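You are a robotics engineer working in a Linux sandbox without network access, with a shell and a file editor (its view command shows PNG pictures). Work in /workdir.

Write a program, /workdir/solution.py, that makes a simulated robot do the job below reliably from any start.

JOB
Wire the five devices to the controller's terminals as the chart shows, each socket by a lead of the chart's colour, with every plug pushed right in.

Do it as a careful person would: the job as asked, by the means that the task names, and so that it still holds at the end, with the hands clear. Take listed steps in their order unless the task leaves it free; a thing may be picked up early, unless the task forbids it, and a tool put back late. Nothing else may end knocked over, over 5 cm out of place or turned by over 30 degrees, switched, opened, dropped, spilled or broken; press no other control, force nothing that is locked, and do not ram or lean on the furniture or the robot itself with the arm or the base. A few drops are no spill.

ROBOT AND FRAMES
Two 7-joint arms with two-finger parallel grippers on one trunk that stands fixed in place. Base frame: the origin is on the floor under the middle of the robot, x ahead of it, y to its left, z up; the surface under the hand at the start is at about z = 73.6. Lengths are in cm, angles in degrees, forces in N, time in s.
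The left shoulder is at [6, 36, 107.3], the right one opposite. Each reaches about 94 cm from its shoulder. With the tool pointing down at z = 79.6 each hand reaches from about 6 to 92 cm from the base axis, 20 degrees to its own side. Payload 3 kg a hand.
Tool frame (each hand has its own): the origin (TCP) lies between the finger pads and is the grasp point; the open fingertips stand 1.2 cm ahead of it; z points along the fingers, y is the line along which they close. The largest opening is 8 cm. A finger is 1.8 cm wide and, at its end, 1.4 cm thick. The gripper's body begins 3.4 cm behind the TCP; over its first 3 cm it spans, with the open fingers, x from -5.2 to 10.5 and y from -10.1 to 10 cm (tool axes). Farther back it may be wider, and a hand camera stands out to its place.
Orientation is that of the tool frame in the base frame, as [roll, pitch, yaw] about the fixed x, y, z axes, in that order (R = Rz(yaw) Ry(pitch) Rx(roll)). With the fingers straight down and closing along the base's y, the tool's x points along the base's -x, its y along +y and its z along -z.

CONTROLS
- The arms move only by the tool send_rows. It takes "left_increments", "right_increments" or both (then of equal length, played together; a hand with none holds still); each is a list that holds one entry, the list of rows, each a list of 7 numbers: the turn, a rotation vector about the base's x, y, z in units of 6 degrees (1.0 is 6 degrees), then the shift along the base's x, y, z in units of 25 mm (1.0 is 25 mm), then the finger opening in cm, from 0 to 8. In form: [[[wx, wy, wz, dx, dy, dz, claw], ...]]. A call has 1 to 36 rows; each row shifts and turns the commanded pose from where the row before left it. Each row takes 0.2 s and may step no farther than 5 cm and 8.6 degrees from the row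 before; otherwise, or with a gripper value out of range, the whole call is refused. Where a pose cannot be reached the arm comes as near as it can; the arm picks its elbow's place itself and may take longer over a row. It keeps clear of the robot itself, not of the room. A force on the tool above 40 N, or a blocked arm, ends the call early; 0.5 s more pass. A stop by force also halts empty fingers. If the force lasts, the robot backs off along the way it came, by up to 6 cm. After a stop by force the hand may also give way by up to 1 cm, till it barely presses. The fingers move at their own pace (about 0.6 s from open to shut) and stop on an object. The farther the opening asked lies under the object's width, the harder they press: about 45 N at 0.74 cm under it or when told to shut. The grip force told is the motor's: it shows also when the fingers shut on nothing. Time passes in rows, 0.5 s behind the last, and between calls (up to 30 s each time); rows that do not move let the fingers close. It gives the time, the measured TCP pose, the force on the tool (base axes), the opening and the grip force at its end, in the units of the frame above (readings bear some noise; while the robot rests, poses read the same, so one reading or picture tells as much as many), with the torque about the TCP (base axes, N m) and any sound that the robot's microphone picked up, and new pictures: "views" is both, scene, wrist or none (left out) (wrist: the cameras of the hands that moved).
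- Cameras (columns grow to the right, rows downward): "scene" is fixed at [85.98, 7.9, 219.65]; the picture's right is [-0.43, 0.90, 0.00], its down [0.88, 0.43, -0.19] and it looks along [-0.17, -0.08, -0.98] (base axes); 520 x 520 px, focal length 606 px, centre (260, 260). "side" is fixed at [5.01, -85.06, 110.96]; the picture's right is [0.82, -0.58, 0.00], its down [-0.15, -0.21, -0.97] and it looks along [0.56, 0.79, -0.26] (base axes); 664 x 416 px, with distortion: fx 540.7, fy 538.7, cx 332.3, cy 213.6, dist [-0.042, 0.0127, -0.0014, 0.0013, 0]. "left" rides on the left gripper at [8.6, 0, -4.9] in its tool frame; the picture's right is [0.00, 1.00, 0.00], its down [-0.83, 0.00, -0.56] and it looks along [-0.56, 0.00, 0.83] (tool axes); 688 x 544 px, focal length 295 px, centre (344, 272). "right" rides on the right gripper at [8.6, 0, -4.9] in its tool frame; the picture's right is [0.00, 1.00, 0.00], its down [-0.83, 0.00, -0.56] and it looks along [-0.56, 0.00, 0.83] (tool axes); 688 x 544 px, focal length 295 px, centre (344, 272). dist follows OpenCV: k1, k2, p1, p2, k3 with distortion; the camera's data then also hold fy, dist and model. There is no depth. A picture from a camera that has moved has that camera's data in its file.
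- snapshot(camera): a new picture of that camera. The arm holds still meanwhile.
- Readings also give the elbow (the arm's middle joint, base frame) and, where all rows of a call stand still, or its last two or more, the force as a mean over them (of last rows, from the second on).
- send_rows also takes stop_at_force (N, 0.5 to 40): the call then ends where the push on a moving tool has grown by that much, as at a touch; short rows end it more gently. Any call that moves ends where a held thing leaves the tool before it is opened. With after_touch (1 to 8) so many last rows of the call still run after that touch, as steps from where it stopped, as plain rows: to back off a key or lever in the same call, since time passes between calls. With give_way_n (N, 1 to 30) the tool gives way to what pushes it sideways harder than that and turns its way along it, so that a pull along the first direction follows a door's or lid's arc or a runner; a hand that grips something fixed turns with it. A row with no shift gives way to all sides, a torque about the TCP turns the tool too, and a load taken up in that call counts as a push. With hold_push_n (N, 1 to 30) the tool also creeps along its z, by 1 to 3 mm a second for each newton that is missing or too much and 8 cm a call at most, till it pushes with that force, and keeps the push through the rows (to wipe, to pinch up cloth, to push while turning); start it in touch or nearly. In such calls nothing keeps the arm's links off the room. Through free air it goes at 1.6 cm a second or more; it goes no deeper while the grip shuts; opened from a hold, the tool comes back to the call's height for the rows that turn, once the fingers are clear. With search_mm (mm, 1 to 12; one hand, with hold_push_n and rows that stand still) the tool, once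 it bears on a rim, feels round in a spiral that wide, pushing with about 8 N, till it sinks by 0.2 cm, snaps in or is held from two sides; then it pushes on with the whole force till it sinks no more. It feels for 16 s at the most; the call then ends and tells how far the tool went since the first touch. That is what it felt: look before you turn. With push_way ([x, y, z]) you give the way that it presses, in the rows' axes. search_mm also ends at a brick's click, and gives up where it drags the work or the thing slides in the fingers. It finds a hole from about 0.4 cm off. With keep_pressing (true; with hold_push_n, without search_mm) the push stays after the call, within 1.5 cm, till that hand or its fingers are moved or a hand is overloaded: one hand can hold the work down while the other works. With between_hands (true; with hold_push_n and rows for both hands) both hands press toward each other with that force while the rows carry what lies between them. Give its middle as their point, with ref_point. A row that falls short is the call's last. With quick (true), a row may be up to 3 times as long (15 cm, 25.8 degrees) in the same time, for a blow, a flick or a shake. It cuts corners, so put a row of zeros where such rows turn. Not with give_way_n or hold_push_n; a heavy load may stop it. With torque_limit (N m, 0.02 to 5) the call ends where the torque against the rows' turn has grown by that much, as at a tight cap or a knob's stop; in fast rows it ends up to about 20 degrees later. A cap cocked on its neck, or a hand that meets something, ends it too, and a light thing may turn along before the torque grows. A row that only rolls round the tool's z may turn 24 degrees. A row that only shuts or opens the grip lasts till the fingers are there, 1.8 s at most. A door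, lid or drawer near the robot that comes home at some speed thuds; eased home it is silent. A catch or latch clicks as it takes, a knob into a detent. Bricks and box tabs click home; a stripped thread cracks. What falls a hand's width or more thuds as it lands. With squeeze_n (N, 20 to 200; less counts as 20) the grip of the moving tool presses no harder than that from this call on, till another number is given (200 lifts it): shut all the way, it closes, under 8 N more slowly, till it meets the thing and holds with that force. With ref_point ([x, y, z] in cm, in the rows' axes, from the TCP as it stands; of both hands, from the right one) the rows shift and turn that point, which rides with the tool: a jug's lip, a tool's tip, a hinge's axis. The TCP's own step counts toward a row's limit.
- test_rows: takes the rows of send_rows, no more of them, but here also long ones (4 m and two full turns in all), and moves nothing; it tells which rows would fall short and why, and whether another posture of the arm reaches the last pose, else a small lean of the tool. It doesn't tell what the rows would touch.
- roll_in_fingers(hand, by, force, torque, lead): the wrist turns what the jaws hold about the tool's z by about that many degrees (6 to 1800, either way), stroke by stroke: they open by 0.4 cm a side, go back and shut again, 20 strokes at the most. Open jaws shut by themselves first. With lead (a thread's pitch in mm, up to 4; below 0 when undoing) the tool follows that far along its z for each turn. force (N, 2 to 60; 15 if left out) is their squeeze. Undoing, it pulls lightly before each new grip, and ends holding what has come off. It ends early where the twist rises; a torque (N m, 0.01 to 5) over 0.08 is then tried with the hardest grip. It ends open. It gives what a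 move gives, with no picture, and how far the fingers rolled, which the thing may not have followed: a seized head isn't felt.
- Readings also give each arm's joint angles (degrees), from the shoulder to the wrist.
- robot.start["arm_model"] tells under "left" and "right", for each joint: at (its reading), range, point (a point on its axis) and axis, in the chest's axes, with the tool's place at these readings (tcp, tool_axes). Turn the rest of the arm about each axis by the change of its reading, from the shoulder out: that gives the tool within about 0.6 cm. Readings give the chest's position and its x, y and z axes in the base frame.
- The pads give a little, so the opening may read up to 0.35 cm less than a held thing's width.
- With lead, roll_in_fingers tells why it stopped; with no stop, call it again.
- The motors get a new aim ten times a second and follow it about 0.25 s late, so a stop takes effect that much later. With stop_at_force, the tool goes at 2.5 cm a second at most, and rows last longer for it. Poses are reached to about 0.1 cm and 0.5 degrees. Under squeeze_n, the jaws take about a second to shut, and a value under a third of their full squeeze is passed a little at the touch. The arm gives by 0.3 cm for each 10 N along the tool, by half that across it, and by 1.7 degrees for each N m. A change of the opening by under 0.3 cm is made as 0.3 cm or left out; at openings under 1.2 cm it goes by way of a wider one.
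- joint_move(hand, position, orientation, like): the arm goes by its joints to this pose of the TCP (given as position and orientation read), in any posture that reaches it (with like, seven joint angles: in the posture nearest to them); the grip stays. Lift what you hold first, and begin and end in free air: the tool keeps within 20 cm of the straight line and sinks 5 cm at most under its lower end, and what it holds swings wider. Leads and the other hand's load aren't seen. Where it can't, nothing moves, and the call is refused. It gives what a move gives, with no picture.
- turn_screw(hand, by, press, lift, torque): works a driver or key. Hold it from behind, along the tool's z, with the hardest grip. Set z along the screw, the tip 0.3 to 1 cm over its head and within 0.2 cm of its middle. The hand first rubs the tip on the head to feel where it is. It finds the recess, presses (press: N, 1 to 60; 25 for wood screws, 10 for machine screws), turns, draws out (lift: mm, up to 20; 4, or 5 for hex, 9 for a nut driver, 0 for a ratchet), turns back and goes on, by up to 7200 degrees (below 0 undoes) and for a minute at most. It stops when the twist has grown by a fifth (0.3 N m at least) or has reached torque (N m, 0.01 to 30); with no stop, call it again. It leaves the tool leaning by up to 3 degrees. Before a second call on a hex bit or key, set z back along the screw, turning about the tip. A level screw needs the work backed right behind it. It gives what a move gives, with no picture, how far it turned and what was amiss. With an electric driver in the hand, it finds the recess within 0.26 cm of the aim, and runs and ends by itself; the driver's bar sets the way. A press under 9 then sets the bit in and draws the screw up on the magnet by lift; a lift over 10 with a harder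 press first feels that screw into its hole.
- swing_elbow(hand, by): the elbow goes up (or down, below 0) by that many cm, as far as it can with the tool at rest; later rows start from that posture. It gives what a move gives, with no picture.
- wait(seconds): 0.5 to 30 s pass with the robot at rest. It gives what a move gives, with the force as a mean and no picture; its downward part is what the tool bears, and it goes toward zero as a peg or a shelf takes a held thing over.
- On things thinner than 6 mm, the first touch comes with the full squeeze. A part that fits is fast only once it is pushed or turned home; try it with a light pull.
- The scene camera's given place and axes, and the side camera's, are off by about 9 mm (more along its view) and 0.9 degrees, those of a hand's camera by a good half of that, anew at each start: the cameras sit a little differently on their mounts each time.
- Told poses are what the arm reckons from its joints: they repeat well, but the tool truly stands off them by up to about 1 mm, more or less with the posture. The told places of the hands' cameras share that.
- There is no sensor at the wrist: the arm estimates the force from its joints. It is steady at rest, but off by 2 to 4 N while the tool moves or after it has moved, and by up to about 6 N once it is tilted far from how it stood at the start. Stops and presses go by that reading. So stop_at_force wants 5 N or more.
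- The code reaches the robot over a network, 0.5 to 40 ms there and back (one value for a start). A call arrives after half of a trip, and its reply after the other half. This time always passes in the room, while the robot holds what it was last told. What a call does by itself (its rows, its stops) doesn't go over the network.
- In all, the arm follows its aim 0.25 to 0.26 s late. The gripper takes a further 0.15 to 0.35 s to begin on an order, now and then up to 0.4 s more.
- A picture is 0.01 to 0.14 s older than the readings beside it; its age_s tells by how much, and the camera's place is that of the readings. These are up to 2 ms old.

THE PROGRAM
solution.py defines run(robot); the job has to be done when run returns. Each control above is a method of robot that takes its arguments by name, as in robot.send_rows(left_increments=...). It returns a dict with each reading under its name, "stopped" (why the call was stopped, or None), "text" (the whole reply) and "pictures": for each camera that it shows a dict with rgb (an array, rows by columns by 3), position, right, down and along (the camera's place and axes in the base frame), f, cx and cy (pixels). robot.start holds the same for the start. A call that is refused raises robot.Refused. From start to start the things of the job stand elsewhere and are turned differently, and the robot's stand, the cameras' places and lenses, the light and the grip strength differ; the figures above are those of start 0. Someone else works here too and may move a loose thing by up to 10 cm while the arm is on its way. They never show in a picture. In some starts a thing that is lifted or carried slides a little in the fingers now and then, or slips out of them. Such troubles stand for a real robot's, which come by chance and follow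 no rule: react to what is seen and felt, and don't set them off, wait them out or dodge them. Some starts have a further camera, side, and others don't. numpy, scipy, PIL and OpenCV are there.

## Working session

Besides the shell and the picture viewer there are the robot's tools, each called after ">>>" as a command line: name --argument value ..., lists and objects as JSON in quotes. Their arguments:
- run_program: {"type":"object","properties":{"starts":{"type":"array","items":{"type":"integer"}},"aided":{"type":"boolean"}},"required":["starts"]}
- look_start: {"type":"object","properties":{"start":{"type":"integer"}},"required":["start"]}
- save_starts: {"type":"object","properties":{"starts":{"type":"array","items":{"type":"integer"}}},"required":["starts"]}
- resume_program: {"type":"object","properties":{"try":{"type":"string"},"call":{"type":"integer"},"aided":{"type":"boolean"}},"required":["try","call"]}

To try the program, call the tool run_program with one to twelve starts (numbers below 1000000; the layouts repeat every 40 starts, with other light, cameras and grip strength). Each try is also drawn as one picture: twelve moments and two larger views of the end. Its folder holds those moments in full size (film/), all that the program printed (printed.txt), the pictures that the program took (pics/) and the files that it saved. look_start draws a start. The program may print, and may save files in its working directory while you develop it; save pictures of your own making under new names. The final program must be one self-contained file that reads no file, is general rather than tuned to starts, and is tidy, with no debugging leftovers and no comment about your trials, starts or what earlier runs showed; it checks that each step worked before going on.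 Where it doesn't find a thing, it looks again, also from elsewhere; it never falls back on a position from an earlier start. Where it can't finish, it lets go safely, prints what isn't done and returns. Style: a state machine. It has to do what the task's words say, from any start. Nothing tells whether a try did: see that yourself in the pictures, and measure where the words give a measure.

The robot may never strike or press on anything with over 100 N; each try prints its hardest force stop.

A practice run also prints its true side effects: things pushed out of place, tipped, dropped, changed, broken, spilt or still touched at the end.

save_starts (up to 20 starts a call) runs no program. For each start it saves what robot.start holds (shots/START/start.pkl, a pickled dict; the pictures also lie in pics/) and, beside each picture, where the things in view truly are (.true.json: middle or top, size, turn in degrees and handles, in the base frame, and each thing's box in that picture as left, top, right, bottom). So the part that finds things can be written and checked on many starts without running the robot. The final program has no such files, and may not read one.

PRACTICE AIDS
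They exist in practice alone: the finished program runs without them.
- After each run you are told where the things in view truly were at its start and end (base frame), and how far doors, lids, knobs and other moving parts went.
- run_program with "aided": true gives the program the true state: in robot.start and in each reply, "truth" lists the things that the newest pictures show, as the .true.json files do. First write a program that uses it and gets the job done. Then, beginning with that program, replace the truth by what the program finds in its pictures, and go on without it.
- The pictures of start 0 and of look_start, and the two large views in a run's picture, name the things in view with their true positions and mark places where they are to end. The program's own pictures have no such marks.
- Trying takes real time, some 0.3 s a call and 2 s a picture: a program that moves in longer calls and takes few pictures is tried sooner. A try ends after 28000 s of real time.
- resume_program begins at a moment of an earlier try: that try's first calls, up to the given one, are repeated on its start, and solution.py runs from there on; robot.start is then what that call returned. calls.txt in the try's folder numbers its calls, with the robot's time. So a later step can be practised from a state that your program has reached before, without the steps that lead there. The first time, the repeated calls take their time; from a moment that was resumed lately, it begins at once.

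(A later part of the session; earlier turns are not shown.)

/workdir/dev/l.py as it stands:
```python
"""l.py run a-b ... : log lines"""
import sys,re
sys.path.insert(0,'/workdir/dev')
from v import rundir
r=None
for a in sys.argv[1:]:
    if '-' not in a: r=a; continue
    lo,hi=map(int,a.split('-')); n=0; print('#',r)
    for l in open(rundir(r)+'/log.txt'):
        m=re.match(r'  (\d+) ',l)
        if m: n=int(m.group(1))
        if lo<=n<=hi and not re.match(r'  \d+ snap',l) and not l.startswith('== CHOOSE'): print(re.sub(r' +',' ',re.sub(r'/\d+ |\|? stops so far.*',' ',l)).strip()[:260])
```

```bash
cd /workdir && python3 dev/l.py 27.9 392-420 && cat src/p5_job.py
```

```text
# 27.9
392 807.7 l[-10.05 55.86 25.97] y0 t-0.4 F[ 1 1 -1] w2.03
393 811.4 r[-4.79 -8.66 22.39] y0 t-21.0 F[ 0 -1 0] w1.99
== FIND_LEAD D5 try 1
395 814.8 r[ -2.72 -24.02 22.31] y0 t-21.0 F[ 0 -1 -1] w1.99
397 817.7 r[ 6. -32.05 30.1 ] y-0 t0.1 F[ 0 1 -2] w1.99
399 821.0 r[-10.02 -55.99 25.87] y-0 t0.0 F[ 0 -1 0] w1.99
400 824.1 l[-2.78 24. 22.27] y-0 t-20.8 F[2 0 0] w2.03
== TUG D5 try 1 left cost 20.33 [-19.42 31.08 1.23] y-15 t0 yellow [ 0. 25. 0.]
403 827.5 l[-13.13 31.08 17.38] y-0 t-20.8 F[1 2 0] w2.03
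406 831.3 l[-19.11 30.75 8.3 ] y-30 t0.0 F[1 1 0] w1.40
407 834.0 l[-19.09 30.64 3.34] y-30 t-0.2 F[ 0 1 -1] w1.40
408 835.3 l[-19.1 30.66 1.61] y-30 t0.0 F[2 1 1] w1.40
409 836.6 l[-19.13 30.68 1.27] y-30 t0.0 F[ 2 -1 0] w1.40
410 837.9 l[-19.14 30.68 1.26] y-30 t0.0 F[ 2 -1 0] w0.00
411 845.6 l[-19.08 38.19 8.48] y-30 t0.0 F[ 1 0 -1] w0.00
412 853.3 l[-19.19 55.06 2.69] y-30 t0.0 F[ 2 -1 -1] w0.00
413 854.4 l[-19.22 55.46 1.67] y-30 t0.0 F[2 1 2] w0.00
414 855.7 l[-19.22 55.46 1.67] y-30 t0.0 F[2 1 2] w1.99
415 859.0 l[-19.23 55.49 8.61] y-30 t0.0 F[ 1 -1 1] w1.99
== CLEAR D5 try 2
416 861.8 l[-9.99 56.01 26. ] y-0 t0.2 F[3 0 0] w1.99 heard: thud, thud
417 865.5 r[-4.76 -8.74 22.33] y0 t-21.0 F[-1 -1 -1] w1.99
== FIND_LEAD D5 try 2
419 868.6 r[ -2.74 -24. 22.33] y-0 t-20.9 F[ 0 0 -1] w1.99


# ---------------------------------------------------------------- the job

class State(Enum):
    LOCATE = auto()
    SURVEY = auto()
    READ_CHART = auto()
    CHOOSE = auto()
    CLEAR = auto()
    FIND_LEAD = auto()
    FIND_END = auto()
    TUG = auto()
    GRASP = auto()
    CARRY = auto()
    ALIGN = auto()
    SWEEP = auto()
    INSERT = auto()
    PRESS = auto()
    RELEASE = auto()
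    PUSH_FROM_BEHIND = auto()
    SET_DOWN = auto()
    UNPLUG = auto()
    INSPECT = auto()
    FINISH = auto()
    DONE = auto()


def socket_name(socket):
    row, index = socket
    return f"terminal {index + 1}" if row == TERMINAL_ROW else f"device {index // 2 + 1}{'AB'[index % 2]}"


class Job:
    """The state machine: each state is a method that gives the next state."""

    def __init__(self, robot):
        self.bench = Bench()
        self.rig = Rig(robot, self.bench)
        self.seats, self.mates = {}, {}  # by socket, in the order of work
        self.seated, self.doubtful, self.tries = set(), set(), Counter()
        self.clutter, self.tried = np.zeros((0, 3)), []
        self.socket = self.grip = self.hold = self.scene = None
        self.attempts = self.sweeps = self.pushes = self.inspections = self.faults = 0
        self.first_views = iter(((-18, 17, 20, -15, 15), (-19, 19, 22, -25, 12), (-22, 16, 26, 0, 12),
                                 (-16, 22, 19, -35, 15), (-12, 17, 22, -5, 15), (-20, 17, 20, -20, 15)))

    def step(self, state):
        """Carries out a state; if its pictures defy the measuring, the socket is begun anew."""
        try:
            return getattr(self, state.name.lower())()
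        except (ArithmeticError, LookupError, ValueError, cv2.error):
            self.faults += 1
            if self.faults > 8:
                return State.DONE if state is State.FINISH else State.FINISH
            if self.grip and self.rig.opening[self.hand] == 0.0:
                return State.SET_DOWN
            return State.CHOOSE if self.seats else State.LOCATE

    @property
    def hand(self):
        return self.grip.hand

    @property
    def seat(self):
        return self.seats[self.socket]

    @property
    def anchor(self):
        """The other end of the lead in work, if that is plugged in."""
        mate = self.mates[self.socket]
        return self.seats[mate] if mate in self.seated else None

    @property
    def leaning(self):
        """Whether the hand has to lean back from a plug above the socket."""
        return self.socket[0] == DEVICE_ROW and (TERMINAL_ROW, self.socket[1]) in self.seated

    def holds_plug(self):
        return abs(self.rig.width(self.hand) - 2 * PLUG_RADIUS * self.bench.scale + 0.1) < 0.2

    def view_with_both(self, x, y, z, yaw, tilt):
        """Brings the hands to mirrored poses; gives their (hand, camera) views."""
        poses = {hand: Pose([x, SIDE[hand] * y, z], SIDE[hand] * yaw, tilt) for hand in HANDS}
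        self.rig.move_both({hand: [self.rig.within_reach(hand, pose)]
                            for hand, pose in poses.items()}, settle=2)
        return [(hand, self.rig.picture(hand)) for hand in HANDS]

    def travel(self, hand, pose):
        """Takes a hand to a pose, easing its arm where need be; tells whether it got there."""
        for _ in range(3):
            arrived = self.rig.move(hand, *route(self.rig, hand, pose), settle=2)
            eased = self.rig.untwist(hand)
            if arrived or not (eased or self.unfold(hand)):
                break
        return arrived

    def unfold(self, hand):
        """Takes a folded arm out from its shoulder and turns its wrist back; tells whether it did."""
        rig, pose = self.rig, self.rig.pose(hand)
        outward = bearing(pose.place - rig.shoulder(hand))
        far = np.clip(STRETCHED - 10.0 - rig.span(hand, pose), -4.0, 7.0)
        turn, room = np.clip(outward - pose.yaw, -20.0, 20.0), min(1.0, hand_gap(self.bench, pose))
        for share, rise, aside in itertools.product((1.0, 0.4), (3.0, 0.0), (0, -45, 45, -80, 80)):
            goal = Pose(pose.place + share * (far * heading(outward + aside) + rise * UP),
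                        pose.yaw + share * turn, pose.tilt)
            if hand_gap(self.bench, pose, goal) >= room and rig.can_reach(hand, goal):
                return rig.feel(hand, goal, settle=1)
        return False

    def park(self, hand):
        pose = self.rig.within_reach(hand, Pose([-10.0, 56.0 * SIDE[hand], 26.0]))
        if not self.rig.is_at(hand, pose):
            self.travel(hand, pose)

    def go(self, hand, pose):
        self.park(OTHER[hand])
        return self.travel(hand, pose)

    def look(self, hand):
        scene = Scene(self.rig.sight(hand), [self.seats[socket] for socket in self.seated])
        unseen = scene.camera.read(scene.open_view, self.clutter) < 0.5
        self.clutter = np.vstack([self.clutter[unseen], thinned(scene.points, 0.3)])
        return scene

    def locate(self):
        """Looks at the bench from one place after another, till both hands' cameras show the unit."""
        self.rig.opening = dict.fromkeys(HANDS, WIDE_OPEN)
        self.rig.move_both({hand: [Pose([-18.0, 17.0 * SIDE[hand], 32.0], 0.0, 10.0)] for hand in HANDS})
        found = any(self.bench.locate(self.view_with_both(*pose)) for pose in self.first_views)
        return State.SURVEY if found else State.FINISH

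    def survey(self):
        """Measures the sockets' places and the cameras' mounts from close by."""
        rig, bench = self.rig, self.bench
        views = [(hand, told) for hand, told, _, _ in bench.sightings]
        views += self.view_with_both(-7, 14.5, 14, 10, 20)
        views += self.view_with_both(-12, 24, 14, -40, 15)
        rig.opening = dict.fromkeys(HANDS, PICK_OPENING)
        on_tool = {hand: [] for hand in HANDS}
        for pose in ((-9, 22, 13, -90, 0), (-3, 20, 22, 0, -21)):
            for hand, told in self.view_with_both(*pose):
                place, axes = rig.reading(hand)
                on_tool[hand].append(told.placed((told.position - place) @ axes, axes.T @ told.axes))
                views.append((hand, told))
        if not bench.fit(views) or len(bench.sightings) < len(views) - 2:
            return State.LOCATE
        for hand, told in views[-2:]:
            bench.sight_fingers(hand, on_tool[hand], rig.width(hand))
            bench.measure_grey(hand, told)
        bench.adjust()
        bench.outline_unit()
        for hand in HANDS:
            self.look(hand)
        return State.READ_CHART

    def read_chart(self):
        rig, bench = self.rig, self.bench
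        rig.opening = dict.fromkeys(HANDS, WIDE_OPEN)
        for x, y, z, tilt in ((6, 14, 40, 20), (2, 15, 44, 16), (6, 17, 37, 24)):
            poses = {hand: Pose([x, SIDE[hand] * y, z], 0.0, tilt) for hand in HANDS}
            rig.move_both({hand: [rig.within_reach(hand, poses[hand])] for hand in HANDS}, settle=2)
            sights = [rig.sight(hand) for hand in HANDS]
            place = find_chart(sights)
            terminals = read_chart(sights, place, bench)
            if terminals:
                break
        else:
            return State.FINISH
        bench.solids.append(chart_stand(place))
        for device, terminal in enumerate(terminals):
            ends = (DEVICE_ROW, device), (TERMINAL_ROW, terminal)
            for socket, mate in (ends, ends[::-1]):
                middle = bench.socket(*socket) - PLUG_MIDDLE * bench.scale * INWARD
                self.seats[socket] = Plug(TERMINAL_COLOURS[terminal], bench.scale, middle, 0.0)
                self.mates[socket] = mate
        return State.CHOOSE

    def choose(self):
        self.bench.outline_plugs([self.seats[socket] for socket in self.seated if socket[0] == row]
                                 for row in (DEVICE_ROW, TERMINAL_ROW))
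        for socket, mate in self.mates.items():
            due = socket not in self.seated and (socket[0] == DEVICE_ROW or mate in self.seated)
            if (due or socket in self.doubtful) and self.tries[socket] < TRIES_PER_SOCKET:
                if socket != self.socket:
                    self.socket, self.tried = socket, []
                self.tries[socket] += 1
                if not due:
                    return State.UNPLUG
                return State.FIND_END if self.anchor else State.CLEAR
        return State.INSPECT

    def holds(self):
        """The cost of holding a plug for the socket, by each able hand, lean and place on the barrel.

        A leaning hand reaches farther. A plug that can't go in as it is held has to be set down
        near the socket and taken anew.
        """
        rig, strains = self.rig, {}
        for hand, lean in itertools.product(HANDS, LEANS[-1:] if self.leaning else LEANS):
            spare = STRETCHED - rig.span(hand, grip_pose(self.seat.middle, 0.0, lean))
            lays = self.anchor or rig.span(hand, touchdown(self.seat.middle)) < STRETCHED
            strains[hand, lean] = (0.08 * lean + 0.1 * max(0.0, 10.0 - spare) + 50.0 * (not lays)
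                                   + 0.5 * max(0.0, 3.0 - spare) + 100.0 * (spare < 0.5))
        least = min(strains.values())
        strains = {key: strain - least for key, strain in strains.items() if strain < least + 25.0}
        costs = {}
        for (hand, _), lean, behind in itertools.product(strains, LEANS, BARREL_GRIPS):
            if (hand, lean) not in strains or self.leaning and behind < 2.0:
                cost = REGRIP_COST + 0.02 * lean + 0.5 * abs(behind - 1.75)
            else:
                cost = 1.4 * math.tanh(strains[hand, lean]) + abs(behind - (2.2 if lean > 10 else 1.75))
            costs[hand, lean, behind] = cost
        return costs

    def coming(self):
        """The device seats from the one in work on."""
        return [seat for socket, seat in self.seats.items()
                if socket[0] == DEVICE_ROW and socket >= self.socket and socket not in self.seated]

    def look_down(self, y):
        hand = "left" if y > -6.0 else "right"
        self.go(hand, self.rig.within_reach(hand, viewpoint(-11.0, y)))
        return self.look(hand)

    def loose_leads(self, scene, colour):
        anchors, loops = [], []
        for socket in sorted(self.seated):
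            seat, mate = self.seats[socket], self.mates[socket]
            if seat.colour == colour and mate in self.seated:
                loops.append((seat, self.seats[mate]))
            elif seat.colour == colour:
                anchors.append(seat)
        return scene.loose_leads(colour, anchors, loops)

    def take_best(self, grips, scene):
        """Settles on the cheapest grip that is in reach; gives the state that carries it out."""
        def cost(grip):
            near = 0.9 if grip.plug else 2.0
            return grip.cost + 2.0 * sum(length(grip.pose.place - at) < near for at in self.tried)

        failed = []
        for grip in sorted((grip for grip in grips if grip.cost < np.inf), key=cost):
            if len(failed) > 40 or sum(map(grip.resembles, failed)) > 3:
                continue
            self.park(OTHER[grip.hand])
            if self.rig.can_reach(grip.hand, *route(self.rig, grip.hand, grip.above()), *grip.path()):
                self.grip, self.scene = grip, scene
                self.tried.append(grip.pose.place)
                return State.GRASP if grip.plug else State.TUG
            failed.append(grip)
        return None

    def clear(self):
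        """Draws loose leads out of the way of the next one."""
        self.scene = scene = self.look_down(self.seat.middle[1] - 7.0)
        if self.tries[self.socket] > 4:
            return State.FIND_LEAD
        grips = [grip for colour in COLOURS if colour != self.seat.colour
                 for lead in self.loose_leads(scene, colour)
                 if trespass(self.seat, lead.points) > 1.0
                 for grip in tugs(self.rig, scene, lead, self.clutter, HANDS, self.coming())]
        return self.take_best(grips, scene) or State.FIND_LEAD

    def scenes(self, sides):
        for hand in sides:
            for pose in (viewpoint(-9.0, 24.0 * SIDE[hand]), Pose([6.0, 32.0 * SIDE[hand], 30.0])):
                self.go(hand, self.rig.within_reach(hand, pose))
                yield self.look(hand)

    def candidates(self):
        """Scenes with loose leads of the socket's colour, in the order in which to use them.

        First come those that are in the way, or will be before the colour's next turn; then
        those on the side that the work is leaving; last those that show only in part.
        """
        colour, later = self.seat.colour, self.coming()[1:]
        between = list(itertools.takewhile(lambda seat: seat.colour != colour, later))
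        seen = [(self.scene, lead) for lead in self.loose_leads(self.scene, colour)]
        for seats in ([self.seat], between):
            yield self.scene, [lead for _, lead in seen if lead.partner
                               and any(trespass(seat, lead.points) > 0.0 for seat in seats)]
        right_first = between == later and self.seat.middle[1] < 0.0
        for scene in self.scenes(HANDS[::-1] if right_first else HANDS):
            leads = self.loose_leads(scene, colour)
            seen += [(scene, lead) for lead in leads if not lead.partner]
            yield scene, [lead for lead in leads if lead.partner]
        seen.sort(key=lambda each: (not each[1].partner, not each[1].plug, -len(each[1].points)))
        for scene, lead in seen:
            yield scene, [lead]

    def find_lead(self):
        for scene, leads in self.candidates():
            state = self.take_any(scene, leads)
            if state:
< truncated lines 321-387 >
...0)):
            wanted = viewpoint(place[0], place[1], tilt, height)
            pose = self.rig.within_reach(hand, wanted)
            in_view = tilt > -10.0 or length(pose.place - wanted.place) < 6.0
            if in_view and hand_gap(self.bench, pose) > 3.0:
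                break
        self.go(hand, pose)
        return self.look(hand)

    def tug(self):
        """Looks at the chosen cable from above, where its height can't deceive, and draws it."""
        rig, plan, place = self.rig, self.grip, self.tried.pop()
        scene = self.look_from_above(plan.hand, place)
        lift = HOIST_HEIGHT if self.tries[self.socket] % 4 == 0 else plan.lift
        grips = [with_pull(rig, grip, plan.pull, lift, 0.4 * length(spot - place))
                 for lead in self.loose_leads(scene, plan.colour)
                 for spot in thinned(lead.points, 0.7) if length(spot - place) < 5.0
                 for grip in cable_grips(rig, scene, plan.colour, spot, [plan.hand])]
        if not self.take_best(grips, scene):
            return self.give_up(plan)
        if length(self.grip.pose.place - place) > 1.0:
            self.tried.append(place)
        if not self.hover():
            return State.CHOOSE
        self.close_on(self.grip)
        if rig.opening[self.hand] == 0.0:
            rig.feel(self.hand, *self.grip.onward())
        return self.let_go()

    def grasp(self):
        """Looks at the chosen plug from close by and takes it, if it is still there."""
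        rig, plan = self.rig, self.grip
        if not self.hover():
            return State.CHOOSE
        scene = Scene(rig.sight(self.hand), [self.seats[socket] for socket in self.seated])
        sights = [self.scene.sight, scene.sight]
        plug, _ = fit_plug(sights, plan.plug, PROPPED_SPREAD)
        if plug.middle[2] < PLUG_RADIUS + 0.18:
            plug, _ = fit_plug(sights[1:], plan.plug, LYING_SPREAD)
        grips = [grip for grip in plug_grips(rig, scene, plug, self.holds())
                 if grip.hand == plan.hand and abs(grip.pose.yaw - plan.pose.yaw) < 45.0]
        if not grips or min(sight.agreement(plug)[0] for sight in sights) < 0.75:
            return self.give_up(plan)
        self.close_on(min(grips, key=lambda grip: grip.cost))
        return State.CARRY if self.take_hold(plug) else self.let_go()

    def take_hold(self, plug):
        """Notes how the plug sits in the shut fingers; tells whether they have it."""
        self.hold = Hold(self.rig.pose(self.hand), plug)
        self.hold.offset[1] = self.hold.skew = 0.0
        self.attempts = self.sweeps = self.pushes = 0
        return self.holds_plug()

    def sits_well(self):
        """Whether the plug can go into its socket as it is held."""
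        least_lean, most_behind = (9.0, -0.15) if self.leaning else (-10.0, 0.6)
        return least_lean < self.hold.lean < 27.0 and self.hold.offset[0] < most_behind

    def short_of_home(self, distance):
        """The pose that has the held plug so far from being right in."""
        return self.hold.pose_for(self.seat).shifted(-distance * INWARD)

    def stand_off(self):
        return self.short_of_home(PIN_LENGTH + STAND_OFF[self.socket[0]])

    def shortfall(self):
        return (self.short_of_home(0.0).place - self.rig.pose(self.hand).place) @ INWARD

    def carry(self):
        """Lifts the plug, feeling whether its lead is caught, and brings it before its socket."""
        rig, hand, goal = self.rig, self.hand, self.stand_off()
        start = rig.pose(hand)
        if self.anchor:
            path = looping_path(start, goal)
        else:
            path = laying_path(start, goal, wide=self.tries[self.mates[self.socket]] % 3 == 2)
        lifted, *path = (rig.within_reach(hand, pose, 3.0) for pose in path)
        if not rig.feel(hand, start.towards(lifted, 0.75)) and rig.reply["stopped"]:
            rig.feel(hand, start.at_height(2.0))
            return self.let_go()
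        above = rig.move(hand, lifted, *path, speed=CARRYING)
        if not self.holds_plug():
            return self.let_go()
        if not above and not self.attempts and rig.untwist(hand):
            self.attempts += 1
            return State.CARRY
        arrived = above and self.sits_well() and rig.move(hand, goal, speed=6.0, settle=2)
        return State.ALIGN if arrived else State.SET_DOWN

    def see_hold(self, sight):
        """Measures how the plug sits in the fingers; tells whether it shows there."""
        pose = self.rig.pose(self.hand)
        if self.socket[0] == TERMINAL_ROW:
            sight.ignore_ring(self.socket)
        guess, pivot = self.hold.plug_at(pose), PLUG_MIDDLE - self.hold.offset[0]
        plug, misfit = fit_plug([sight], guess, HELD_SPREAD, pivot)
        slipped, slipped_misfit = fit_plug([sight], guess, SLIPPED_SPREAD, pivot)
        doubt = 15.0 * (slipped.pitch < guess.pitch)  # a highlight on its front looks like a dip
        if slipped_misfit + doubt < 0.6 * misfit:
            plug = slipped
        self.hold = Hold(pose, plug)
        return sight.shows(plug, 0.75) and abs(self.hold.offset[1]) < 0.3

    def align(self):
        rig, hand = self.rig, self.hand
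        if not self.holds_plug():
            return self.let_go()
        sight = rig.sight(hand)
        if self.attempts >= 3 or not (self.see_hold(sight) and self.sits_well()):
            return State.SET_DOWN
        swept = self.shortfall() < PIN_LENGTH + 0.8
        if self.socket[0] == DEVICE_ROW and self.sweeps < 2:
            if sight.cable_before(self.seat, self.hold.plug_at(rig.pose(hand)), 1.1 if swept else 1.6):
                return State.SWEEP
        for distance in (0.8, 0.25)[int(swept):]:
            rig.move(hand, self.short_of_home(PIN_LENGTH + distance), speed=SLOW, settle=1)
        return State.INSERT

    def sweep(self):
        """Brushes a cable away from the socket with the held plug."""
        row, index = self.socket
        room = min([(other - index) * PITCH - 3.2 for each, other in self.seated
                    if each == row and other > index] + [5.5 + 1.5 * self.sweeps])
        path = sweeping_path(self.hold, self.seat, room)
        self.sweeps += 1
        return State.ALIGN if self.rig.feel(self.hand, *path, settle=2) else self.back_off()

    def back_off(self):
        if self.shortfall() < PIN_LENGTH - 0.3:
            self.slide(PIN_LENGTH, ENTERING_FORCE)
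        for distance in (0.0, 2.0, 0.0):
            goal = self.stand_off().shifted(-distance * INWARD)
            self.rig.feel(self.hand, goal, force=ENTERING_FORCE, settle=1)
        return State.ALIGN

    def slide(self, gap, most):
        """Works the held plug along its socket, wiggling it and giving way sideways, till this gap
        is left or it stalls at the force `most`. Tells whether the socket guided it all the way.
        """
        rig, hand = self.rig, self.hand
        line, way = rig.pose(hand), np.sign(self.shortfall() - gap)
        stalls, guided = 0, True
        while guided and stalls < 5 and way * (self.shortfall() - gap) > 0.05:
            before, force = self.shortfall(), rig.force(hand)
            pose, aim = rig.pose(hand), rig.commanded(hand)
            step = 0.7 * force / STIFFNESS + 0.5 * (line.place - pose.place)
            step[0] = way * min(0.75 * (most + way * force[0]) / STIFFNESS,
                                abs(before - gap) + 0.05, 0.3)
            goal = Pose(aim.place + step, aim.yaw + 0.5 * (line.yaw - pose.yaw),
                        aim.tilt + 0.5 * (line.tilt - pose.tilt))
            wiggle = [goal.shifted(0.2 * heading(90, angle)) for angle in range(0, 360, 60)]
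            guided = rig.move(hand, *wiggle, goal, speed=1.5, tolerance=1.5)
            guided &= length((rig.pose(hand).place - line.place)[1:]) < 0.4
            if way * (before - self.shortfall()) < 0.04:
                stalls += 3 if "snap" in rig.sounds else 1
        rig.move(hand, rig.pose(hand))
        return guided

    def insert(self):
        """Brings the pin into the socket, feeling for the hole if it meets the rim."""
        rig, hand = self.rig, self.hand
        self.attempts += 1
        rig.sounds.discard("snap")
        rig.feel(hand, self.short_of_home(ENTERED), speed=1.0)
        if self.shortfall() > ENTERED + 0.4:
            rig.stay(hand, 2, hold_push_n=12.0, search_mm=4, push_way=self.bench.axes[:, 0].tolist())
            held_sideways = length(rig.force(hand)[1:]) > TOUCH_FORCE
            if not (rig.reply["stopped"] or held_sideways or "snap" in rig.sounds):
                return self.back_off()
        guided = self.shortfall() < ENTERED + 0.1 or self.slide(ENTERED, ENTERING_FORCE)
        entered = guided and self.shortfall() < ENTERED + 0.3
        return State.PRESS if entered or "snap" in rig.sounds else self.back_off()

    def press(self):
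        """Pushes the plug home by the grip that the hand has."""
        self.slide(min(self.shortfall(), 0.0) - 0.3, PUSH_FORCE)
        return State.RELEASE

    def gap_seen(self, sight, socket):
        """How far the socket's plug is seen to stand out; infinite if none shows in line with it."""
        if socket[0] == TERMINAL_ROW:
            sight.ignore_ring(socket)
        seat = self.seats[socket]
        plug, _ = fit_plug([sight], seat, SEATED_SPREAD)
        return (seat.middle - plug.middle) @ INWARD if sight.shows(plug) else np.inf

    def gaps_seen(self, sights):
        """How far each seated plug stands out beyond the others, by most of the sights that show it."""
        seen = {socket: [] for socket in self.seated}
        for sight in sights:
            gaps = {socket: self.gap_seen(sight, socket) for socket in seen}
            gaps = {socket: gap for socket, gap in gaps.items() if gap < np.inf}
            usual = statistics.median([0.03, 0.03, *gaps.values()])
            for socket, gap in gaps.items():
                seen[socket].append(gap - usual)
        return {socket: statistics.median_low(gaps or [np.inf]) for socket, gaps in seen.items()}

    def sight_of_plugs(self, hand, x, y):
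        self.go(hand, self.rig.within_reach(hand, viewpoint(x, y, 0.0, 25.0)))
        return self.rig.sight(hand)

    def release(self):
        """Lets go of the plug and looks whether it is right in; if in doubt, from other places too."""
        self.let_go()
        snapped = "snap" in self.rig.sounds
        gap = self.gap_seen(self.rig.sight(self.hand), self.socket)
        if PINCHING < gap < PIN_LENGTH and not snapped and not self.pushes:
            return State.PUSH_FROM_BEHIND
        self.seated.add(self.socket)
        if gap > 0.75 * RIGHT_IN:
            sights = (self.sight_of_plugs(self.hand, x, self.seat.middle[1] + beside)
                      for x, beside in ((-6.0, -3.0), (-9.0, 3.0)))
            gap = self.gaps_seen(sights)[self.socket]
        if RIGHT_IN < gap < np.inf or not snapped and (gap == np.inf or self.tries[self.socket] < 8):
            self.doubtful.add(self.socket)
        return State.CHOOSE

    def push_from_behind(self):
        """Shuts the fingers loosely round the plug's neck and pushes on the barrel's rear."""
        rig, hand = self.rig, self.hand
        plug = self.seat.drawn_back(ENTERED + 0.5)
        pose = grip_pose(plug.point(NECK_GRIP), 0.0, np.clip(self.hold.lean, 0.0, 10.0))
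        self.pushes += 1
        if rig.move(hand, pose.shifted([0.0, -self.hold.offset[1], 0.0]), speed=SLOW, settle=1):
            rig.grip(hand, NECK_OPENING)
            self.hold = Hold(rig.pose(hand), plug)
            self.slide(-0.9, PUSH_FORCE)
        return State.RELEASE

    def set_down(self):
        """Lays the held plug on the bench, to be taken anew."""
        rig, hand = self.rig, self.hand
        goal = Pose([-12.0, self.seat.middle[1] - 9.0, 0.0], -55.0)
        if self.anchor:
            goal = Pose(landing_place(self.anchor), TAIL_YAW)
        path = rig.pose(hand).at_height(14.0), goal.at_height(14.0), goal.at_height(4.5)
        rig.feel(hand, *(rig.within_reach(hand, pose, 3.0) for pose in path))
        rig.feel(hand, rig.pose(hand).at_height(2.4))
        return self.let_go()

    def unplug(self):
        """Draws the plug out of the socket, to plug it in anew."""
        rig, holds = self.rig, self.holds()
        hand, lean, behind = min(holds, key=holds.get)
        pose = grip_pose(self.seat.point(behind), 0.0, lean)
        self.grip = Grip(0.0, hand, pose, PICK_OPENING, self.seat.colour, self.seat)
        if not self.hover():
            return State.CHOOSE
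        gap = self.gap_seen(rig.sight(hand), self.socket)
        standing = gap if gap < PIN_LENGTH else 0.0
        self.close_on(replace(self.grip, pose=pose.shifted(-standing * INWARD)))
        rig.sounds.discard("snap")
        if self.take_hold(self.seat.drawn_back(standing)):
            self.slide(PIN_LENGTH, PUSH_FORCE)
        out = self.holds_plug() and self.shortfall() > ENTERED + 0.5
        if out or gap > PIN_LENGTH and rig.width(hand) < NECK_OPENING:
            self.seated.discard(self.socket)
            self.doubtful.discard(self.socket)
        if not out:
            return self.let_go()
        clear = self.stand_off().shifted(-2.0 * INWARD)
        onward = self.stand_off() if self.anchor else clear.at_height(HANGING_HEIGHT - 10.0)
        if not rig.feel(hand, clear, onward, force=ENTERING_FORCE):
            return State.SET_DOWN
        return State.ALIGN if self.anchor else State.CARRY

    def inspect(self):
        """Looks at all the plugs, and gives what isn't done a few more tries."""
        rig = self.rig
        rig.opening = dict.fromkeys(HANDS, WIDE_OPEN)
        gaps = self.gaps_seen(self.sight_of_plugs(hand, x, y * SIDE[hand])
                              for hand in HANDS for x, y in ((-6.0, 4.0), (-10.0, 11.0)))
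        self.doubtful = {socket for socket, gap in gaps.items() if gap > RIGHT_IN
                         and (gap < np.inf or "pop" in rig.sounds or socket in self.doubtful)}
        self.inspections += 1
        if not self.not_done() or self.inspections > 2:
            return State.FINISH
        self.tries = Counter(dict.fromkeys(self.seats, TRIES_PER_SOCKET // 2))
        return State.CHOOSE

    def not_done(self):
        return [socket for socket in self.seats if socket not in self.seated - self.doubtful]

    def finish(self):
        if not self.seats:
            print("Nothing is wired: the sockets or the chart could not be made out.")
            return State.DONE
        self.rig.opening = dict.fromkeys(HANDS, WIDE_OPEN)
        for hand in HANDS:
            self.park(hand)
        if self.not_done():
            print("Not plugged right in:", ", ".join(map(socket_name, self.not_done())))
        else:
            print("All ten leads are plugged in as the chart shows.")
        return State.DONE


def run(robot):
    job, state = Job(robot), State.LOCATE
    while state is not State.DONE:
        state = job.step(state)
```

```bash
cd /workdir && cat src/p0_head.py src/p1_rig.py
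```

```text
"""Wires five devices to a controller with ten patch leads, as its chart shows.

Lengths are in cm and angles in degrees. Most of the work is done in the bench
frame: its origin lies on the bench under the middle of the devices' front, x
points into the sockets, y to the left and z up.
"""
import itertools
import math
import re
import statistics
from collections import Counter
from dataclasses import dataclass, replace
from enum import Enum, auto

import cv2
import numpy as np
from scipy import ndimage
from scipy.cluster.hierarchy import fclusterdata
from scipy.optimize import least_squares, linear_sum_assignment, minimize
from scipy.spatial import ConvexHull, cKDTree
from scipy.spatial.transform import Rotation
from scipy.special import expit

HANDS = ("left", "right")
SIDE = {"left": 1, "right": -1}
OTHER = {"left": "right", "right": "left"}
RED, YELLOW, GREEN, BLUE = COLOURS = range(4)
COLOUR_NAMES = ("red", "yellow", "green", "blue")
HUES = np.array([0.0, 50.0, 135.0, 214.0])
HUE_SPREAD = np.array([25.0, 25.0, 40.0, 30.0])
PALEST = np.array([0.38, 0.42, 0.25, 0.32])

# The equipment, at its nominal size; its true scale is measured.
DEVICE_ROW, TERMINAL_ROW = 0, 1
TERMINAL_COLOURS = [RED] * 2 + [YELLOW] * 2 + [GREEN] * 3 + [BLUE] * 3
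BENCH_AHEAD, BENCH_HEIGHT = 58.0, 74.0  # where the first look is aimed
BENCH_FRONT, BENCH_BACK, BENCH_SIDE = -23.3, 42.0, 61.0
PITCH, ROW_DEPTH, ROW_HEIGHT = 3.7, (0.0, 6.43), (3.3, 10.11)
RING_RADII, HOLE_RADIUS = (0.62, 0.95), 0.27
UNIT_BOXES = (((-0.6, 13.4), 20.5, 0.6), ((0.0, 6.4), 18.4, 5.2),
              ((1.8, 6.4), 16.5, 6.8), ((6.4, 12.9), 19.1, 12.9))  # depth, half width, top
LABEL_OFFSET, LABEL_SIZE = np.array([1.29, 0.0, 2.69]), 0.65
CHART_LEAN, CHART_HALF_WIDTH, CHART_LENGTH, CHART_NUMBERS = 30.0, 22.6, 32.8, 26.06
CHART_COLUMNS = np.add.outer(8.72 * np.arange(2, -3, -1), [1.97, -1.97]).ravel()

# A plug, as radii at distances behind the front of its barrel.
BARREL = np.array([[0.0, 0.55], [0.08, 0.618], [2.88, 0.618], [3.29, 0.4]])
NECK = np.array([[3.2, 0.36], [4.0, 0.27]])
PLUG_RADIUS, PLUG_MIDDLE, PLUG_END, PIN_LENGTH = 0.62, 1.6, 4.0, 1.6
CABLE_RADIUS, CABLE_LENGTH = 0.2, 29.0

# How far a plug may be off a guess: ahead, left, up, in yaw, in pitch, and its outline in pixels.
LYING_SPREAD = np.array([0.6, 0.6, 0.03, 20.0, 1.0, 0.0])
PROPPED_SPREAD = np.array([0.6, 0.6, 0.15, 20.0, 4.0, 0.0])
HELD_SPREAD = np.array([0.05, 0.2, 0.0, 0.0, 0.3, 0.7])
SLIPPED_SPREAD = np.array([0.3, 0.2, 0.015, 0.0, 10.0, 0.7])
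SEATED_SPREAD = np.array([0.5, 0.05, 0.0, 1.0, 0.0, 0.3])

# The robot.
ROW_TIME, ROW_TURN, ROWS_PER_CALL = 0.2, 7.5, 36
FAST, CARRYING, SLOW = 23.0, 14.0, 2.5
WIDE_OPEN = 8.0
CAMERA_ON_TOOL = np.array([8.6, 0.0, -4.9])
FINGER_CORNER = np.array([0.88, 0.0, 1.0])
FINGER_LENGTH, FINGER_HALF_WIDTH, FINGER_THICKNESS = 1.2, 0.9, 1.43
WRIST_HEIGHT, WRIST_OFFSET = 20.7, 8.8
FOLDED, STRETCHED = 27.0, 70.0  # from shoulder to wrist
STIFFNESS = 30.0  # N for each cm

# The way of working.
PICK_OPENING, TUG_OPENING, NECK_OPENING = 2.0, 1.4, 0.55
HOVER, TUG_HEIGHT, HOIST_HEIGHT, TRAVEL_HEIGHT, HANGING_HEIGHT = 7.0, 2.7, 11.0, 17.0, 36.0
ACROSS = 30.0  # how far a hand goes into the other's side
TAIL_PLACE, TAIL_YAW = np.array([-13.5, -13.0, 0.0]), -70.0  # from its lead's device socket
STAND_OFF = (1.6, 3.2)
LEANS, BARREL_GRIPS, NECK_GRIP = (0, 10, 15), (1.1, 1.4, 1.75, 2.0, 2.2), 4.3
ENTERED, PINCHING, RIGHT_IN = 0.65, 0.42, 0.12  # gaps between a plug and its socket
TOUCH_FORCE, ENTERING_FORCE, PUSH_FORCE = 10.0, 20.0, 32.0
REGRIP_COST = 2.0
TRIES_PER_SOCKET = 12

DOWN = np.diag([-1.0, 1.0, -1.0])
UP = np.array([0.0, 0.0, 1.0])
INWARD = np.array([1.0, 0.0, 0.0])


# ---------------------------------------------------------------- geometry and pictures

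def heading(yaw, pitch=0.0):
    yaw, pitch = math.radians(yaw), math.radians(pitch)
    level = math.cos(pitch)
    return np.array([level * math.cos(yaw), level * math.sin(yaw), math.sin(pitch)])


def facing(yaw, pitch=0.0):
    """The axes ahead, left and up of something that points this way."""
    return np.column_stack([heading(yaw, pitch), heading(yaw + 90), heading(yaw, pitch + 90)])


def tool_axes(yaw=0.0, tilt=0.0):
    """Fingers down with the camera behind them, facing `yaw`; `tilt` swings them ahead."""
    return facing(yaw, tilt) @ DOWN


def bearing(vectors):
    return np.degrees(np.arctan2(vectors[..., 1], vectors[..., 0]))


def wrap(degrees):
    return (degrees + 180.0) % 360.0 - 180.0


def length(vectors):
    return np.linalg.norm(vectors, axis=-1)


def lattice(*ranges):
    """All combinations of the values, one to a row."""
    return np.stack(np.meshgrid(*ranges, indexing="ij"), axis=-1).reshape(-1, len(ranges))


def distance_to(others, points):
    """How far each of the points is from the nearest of the others, seen from above."""
    return cKDTree(others[:, :2]).query(points[..., :2])[0]


def thinned(points, spacing):
    return points[np.unique(np.round(points / spacing), axis=0, return_index=True)[1]]


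def sample(image, pixels):
    """Bilinear values of an image at (column, row) pairs; zero outside it."""
    flat = np.asarray(pixels, np.float32).reshape(-1, 2)
    grid = np.pad(flat, ((0, 256 - len(flat) % 256), (0, 0))).reshape(-1, 256, 2)
    values = cv2.remap(image, grid, None, cv2.INTER_LINEAR).reshape((-1,) + image.shape[2:])
    return values[:len(flat)].reshape(pixels.shape[:-1] + image.shape[2:])


def chroma(rgb):
    red, green, blue = np.moveaxis(rgb, -1, 0)
    return np.stack([red - (green + blue) / 2, 0.866 * (green - blue)], axis=-1)


def nearest_colour(logs):
    return int(np.abs(wrap(bearing(chroma(logs)) - HUES)).argmin())


def colour_cover(rgb, grey):
    """For each of the leads' colours, the share of each pixel that it covers."""
    balanced = (cv2.GaussianBlur(rgb.astype(np.float32), (0, 0), 0.6) + 10) / (grey + 10)
    tint = chroma(np.log(balanced))
    hue, purity, amount = bearing(tint), length(tint), length(chroma(np.sqrt(balanced)))
    covers = []
    for colour in COLOURS:
        alike = np.abs(wrap(hue - HUES[colour])) < HUE_SPREAD[colour]
        own = (amount * alike * np.clip(4 * purity / PALEST[colour] - 3, 0, 1)).astype(np.float32)
        full = np.maximum(cv2.dilate(own, np.ones((5, 5))), 0.5 * PALEST[colour])
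        covers.append(np.clip(2 * own / full - 0.5, 0, 1))
    return np.array(covers, np.float32)


class Camera:
    """A pinhole camera with its picture; the columns of `axes` are right, down and along."""

    def __init__(self, rgb, position, axes, focal, centre):
        self.rgb, self.position, self.axes = rgb, position, axes
        self.focal, self.centre = focal, centre

    @classmethod
    def of(cls, picture):
        axes = np.column_stack([picture[key] for key in ("right", "down", "along")])
        return cls(np.ascontiguousarray(picture["rgb"], np.uint8),
                   np.array(picture["position"], float), Rotation.from_matrix(axes).as_matrix(),
                   picture["f"], np.array([picture["cx"], picture["cy"]]) - 0.5)

    def placed(self, position, axes):
        return Camera(self.rgb, position, axes, self.focal, self.centre)

    def corrected(self, mount):
        """The camera shifted and turned on its mount, in its own axes."""
        spin = Rotation.from_rotvec(mount[3:], degrees=True).as_matrix()
        return self.placed(self.position + self.axes @ mount[:3], self.axes @ spin)

    def depth(self, points):
        return (points - self.position) @ self.axes[:, 2]

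    def project(self, points):
        local = (points - self.position) @ self.axes
        return self.centre + self.focal * local[..., :2] / np.maximum(local[..., 2:], 0.1)

    def sees(self, points, margin=0.0):
        pixels = self.project(points)
        size = np.array(self.rgb.shape[1::-1]) - 1
        return np.all((pixels >= margin) & (pixels <= size - margin), axis=-1)

    def at_height(self, pixels, height):
        rays = (pixels - self.centre) / self.focal @ self.axes[:, :2].T + self.axes[:, 2]
        return self.position + rays * (height - self.position[2]) / np.minimum(rays[..., 2:], -1e-3)

    def read(self, image, points):
        return sample(image, self.project(points))


class Solid:
    """A convex obstacle."""

    def __init__(self, corners):
        self.corners = corners
        self.faces = np.unique(ConvexHull(corners).equations.round(6), axis=0)

    def gap(self, points):
        return (points @ self.faces[:, :3].T + self.faces[:, 3]).max(axis=-1)


# ---------------------------------------------------------------- the arms

@dataclass
class Pose:
    """A pose of the tool; its yaw counts on beyond a half turn, as the wrist does."""
    place: np.ndarray
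    yaw: float = 0.0
    tilt: float = 0.0

    def __post_init__(self):
        self.place = np.array(self.place, float)

    @property
    def axes(self):
        return tool_axes(self.yaw, self.tilt)

    def shifted(self, by):
        return Pose(self.place + by, self.yaw, self.tilt)

    def at_height(self, height):
        return Pose([*self.place[:2], height], self.yaw, self.tilt)

    def towards(self, other, share):
        return Pose(self.place + share * (other.place - self.place),
                    self.yaw + share * (other.yaw - self.yaw),
                    self.tilt + share * (other.tilt - self.tilt))


def in_free_air(pose):
    return pose.place[0] < 0.0 and pose.place[2] > TRAVEL_HEIGHT - 1.0


class Rig:
    """Moves the hands through poses of the bench frame and keeps the newest readings."""

    def __init__(self, robot, bench):
        self.robot, self.bench = robot, bench
        self.reply = robot.start
        self.sounds = set()
        self.opening = {hand: WIDE_OPEN for hand in HANDS}
        self.yaw = {hand: 0.0 for hand in HANDS}
        self.aim = {hand: self.reading(hand) for hand in HANDS}
        self.models = robot.start["arm_model"]

    def reading(self, hand):
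        """The tool's measured place and axes in the base frame."""
        axes = Rotation.from_euler("xyz", self.reply[hand + "_orientation"], degrees=True)
        return np.array(self.reply[hand + "_position"], float), axes.as_matrix()

    def tool(self, hand):
        return self.bench.from_base(*self.reading(hand))

    def as_pose(self, hand, place, axes):
        yaw = math.degrees(math.atan2(-axes[0, 1], axes[1, 1]))
        tilt = math.degrees(math.atan2(-axes[2, 0], -axes[2, 2]))
        return Pose(place, self.yaw[hand] + wrap(yaw - self.yaw[hand]), tilt)

    def pose(self, hand):
        return self.as_pose(hand, *self.tool(hand))

    def commanded(self, hand):
        return self.as_pose(hand, *self.bench.from_base(*self.aim[hand]))

    def width(self, hand):
        return self.reply[hand + "_width"]

    def force(self, hand):
        return np.array(self.reply[hand + "_force"]) @ self.bench.axes

    def shoulder(self, hand):
        place = np.add(self.reply["chest position"], self.models[hand]["point"][1])
        return self.bench.from_base(place, np.eye(3))[0]

    def spare_turn(self, hand, pose):
        """About how much farther the wrist could turn than it does at this pose."""
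        low, high = self.models[hand]["range"][-1]
        angle = -SIDE[hand] * bearing((pose.place - self.shoulder(hand)) @ pose.axes @ DOWN)
        angle += 360.0 * round((SIDE[hand] * pose.yaw - angle) / 360.0)
        return min(angle - low, high - angle)

    def span(self, hand, pose):
        """How far the wrist is from the shoulder at this pose."""
        wrist = (pose.place - self.shoulder(hand)) @ pose.axes - WRIST_HEIGHT * UP
        return math.hypot(length(wrist[:2]) - WRIST_OFFSET, wrist[2])

    def within_reach(self, hand, pose, margin=2.0):
        """The pose, moved towards the shoulder or away from it as far as is needed."""
        span, inward = self.span(hand, pose), heading(bearing(self.shoulder(hand) - pose.place))
        return pose.shifted(1.2 * (span - np.clip(span, FOLDED, STRETCHED - margin)) * inward)

    def steps(self, hand, path, speed):
        """The path from the commanded pose on, cut into one pose for each row."""
        poses = [self.commanded(hand)]
        for goal in path:
            start = poses[-1]
            angle = math.hypot(goal.yaw - start.yaw, goal.tilt - start.tilt)
            count = math.ceil(max(length(goal.place - start.place) / (speed * ROW_TIME),
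                                  angle / ROW_TURN, 1))
            poses += [start.towards(goal, (k + 1) / count) for k in range(count)]
        return poses[1:]

    def rows(self, hand, poses):
        frames = [self.aim[hand]] + [self.bench.to_base(pose.place, pose.axes) for pose in poses]
        return [[*(Rotation.from_matrix(axes @ last_axes.T).as_rotvec(degrees=True) / 6).tolist(),
                 *((place - last_place) / 2.5).tolist(), self.opening[hand]]
                for (last_place, last_axes), (place, axes) in zip(frames, frames[1:])]

    def call(self, control, **arguments):
        """Uses one of the robot's moving controls; tells whether that went as asked."""
        try:
            self.reply = control(**arguments)
        except self.robot.Refused as refusal:
            self.reply = {**self.reply, "stopped": "refused", "text": str(refusal)}
        for heard in re.findall(r"heard:(.*)", self.reply["text"]):
            self.sounds.update(re.findall(r"\w+", heard))
        return not self.reply["stopped"] and "out of reach" not in self.reply["text"]

    def send(self, rows, **options):
        increments = {hand + "_increments": [rows[hand]] for hand in rows}
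        done = self.call(self.robot.send_rows, **increments, **options)
        for hand in rows:
            if self.reply["stopped"] or length(rows[hand][-1][:6]) < 1e-6:
                self.aim[hand] = self.reading(hand)
            elif not done or length(self.reading(hand)[0] - self.aim[hand][0]) > 1.5:
                self.stay(hand, 2)
        return done

    def move_both(self, paths, speed=FAST, settle=0, tolerance=0.6, **options):
        """Takes each hand along its path; tells whether they all got to the end."""
        steps = {hand: self.steps(hand, path, speed) for hand, path in paths.items()}
        count = max(map(len, steps.values())) + settle
        for first in range(0, count, ROWS_PER_CALL):
            rows = {}
            for hand, poses in steps.items():
                part = (poses + poses[-1:] * count)[first:min(first + ROWS_PER_CALL, count)]
                rows[hand] = self.rows(hand, part)
                self.aim[hand] = self.bench.to_base(part[-1].place, part[-1].axes)
                self.yaw[hand] = part[len(part) // 2].yaw
            done = self.send(rows, **options)
            self.yaw = {hand: self.pose(hand).yaw for hand in HANDS}
            if not done:
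                return False
        return all(self.is_at(hand, path[-1], tolerance) for hand, path in paths.items())

    def move(self, hand, *path, **options):
        return self.move_both({hand: path}, **options)

    def feel(self, hand, *path, speed=SLOW, force=TOUCH_FORCE, **options):
        """Moves slowly and stops at a touch."""
        return self.move(hand, *path, speed=speed, stop_at_force=force, **options)

    def untwist(self, hand):
        """Brings a twisted arm's elbow back up, if its hand is in free air; tells whether it did."""
        pose, angles = self.within_reach(hand, self.pose(hand)), self.reply[hand + "_joint angles"]
        if max(abs(angles[2]), abs(angles[4]) - 15.0) < 40.0 or not in_free_air(pose):
            return False
        place, axes = self.bench.to_base(pose.place, pose.axes)
        swing = bearing(pose.place - self.shoulder(hand))
        first, last = SIDE[hand] * np.array([-swing - self.bench.yaw, pose.yaw - swing])
        done = self.call(self.robot.joint_move, hand=hand, position=place.tolist(),
                         orientation=Rotation.from_matrix(axes).as_euler("xyz", True).tolist(),
                         like=[float(first), 10.0, 0.0, 120.0, 0.0, 55.0, float(last)])
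        self.stay(hand, 2)
        return done

    def is_at(self, hand, goal, tolerance=0.6):
        pose = self.pose(hand)
        return length(pose.place - goal.place) < tolerance and abs(pose.yaw - goal.yaw) < 4.0

    def stay(self, hand, count, **options):
        self.send({hand: [[0.0] * 6 + [self.opening[hand]]] * count}, **options)

    def grip(self, hand, opening):
        self.opening[hand] = float(opening)
        self.stay(hand, 2)

    def can_reach(self, hand, *path):
        poses = self.steps(hand, path, FAST)
        stride = math.ceil(len(poses) / ROWS_PER_CALL)
        rows = self.rows(hand, poses[::-stride][::-1])
        try:
            reply = self.robot.test_rows(**{hand + "_increments": [rows]})
        except self.robot.Refused:
            return False
        return "every row is in reach" in reply["text"]

    def picture(self, hand):
        """A new picture with the camera's place as the robot tells it."""
        return Camera.of(self.robot.snapshot(camera=hand)["pictures"][hand])

    def sight(self, hand):
        place, axes = self.tool(hand)
        return Sight(self.bench, hand, self.picture(hand), place + axes @ FINGER_CORNER)
```

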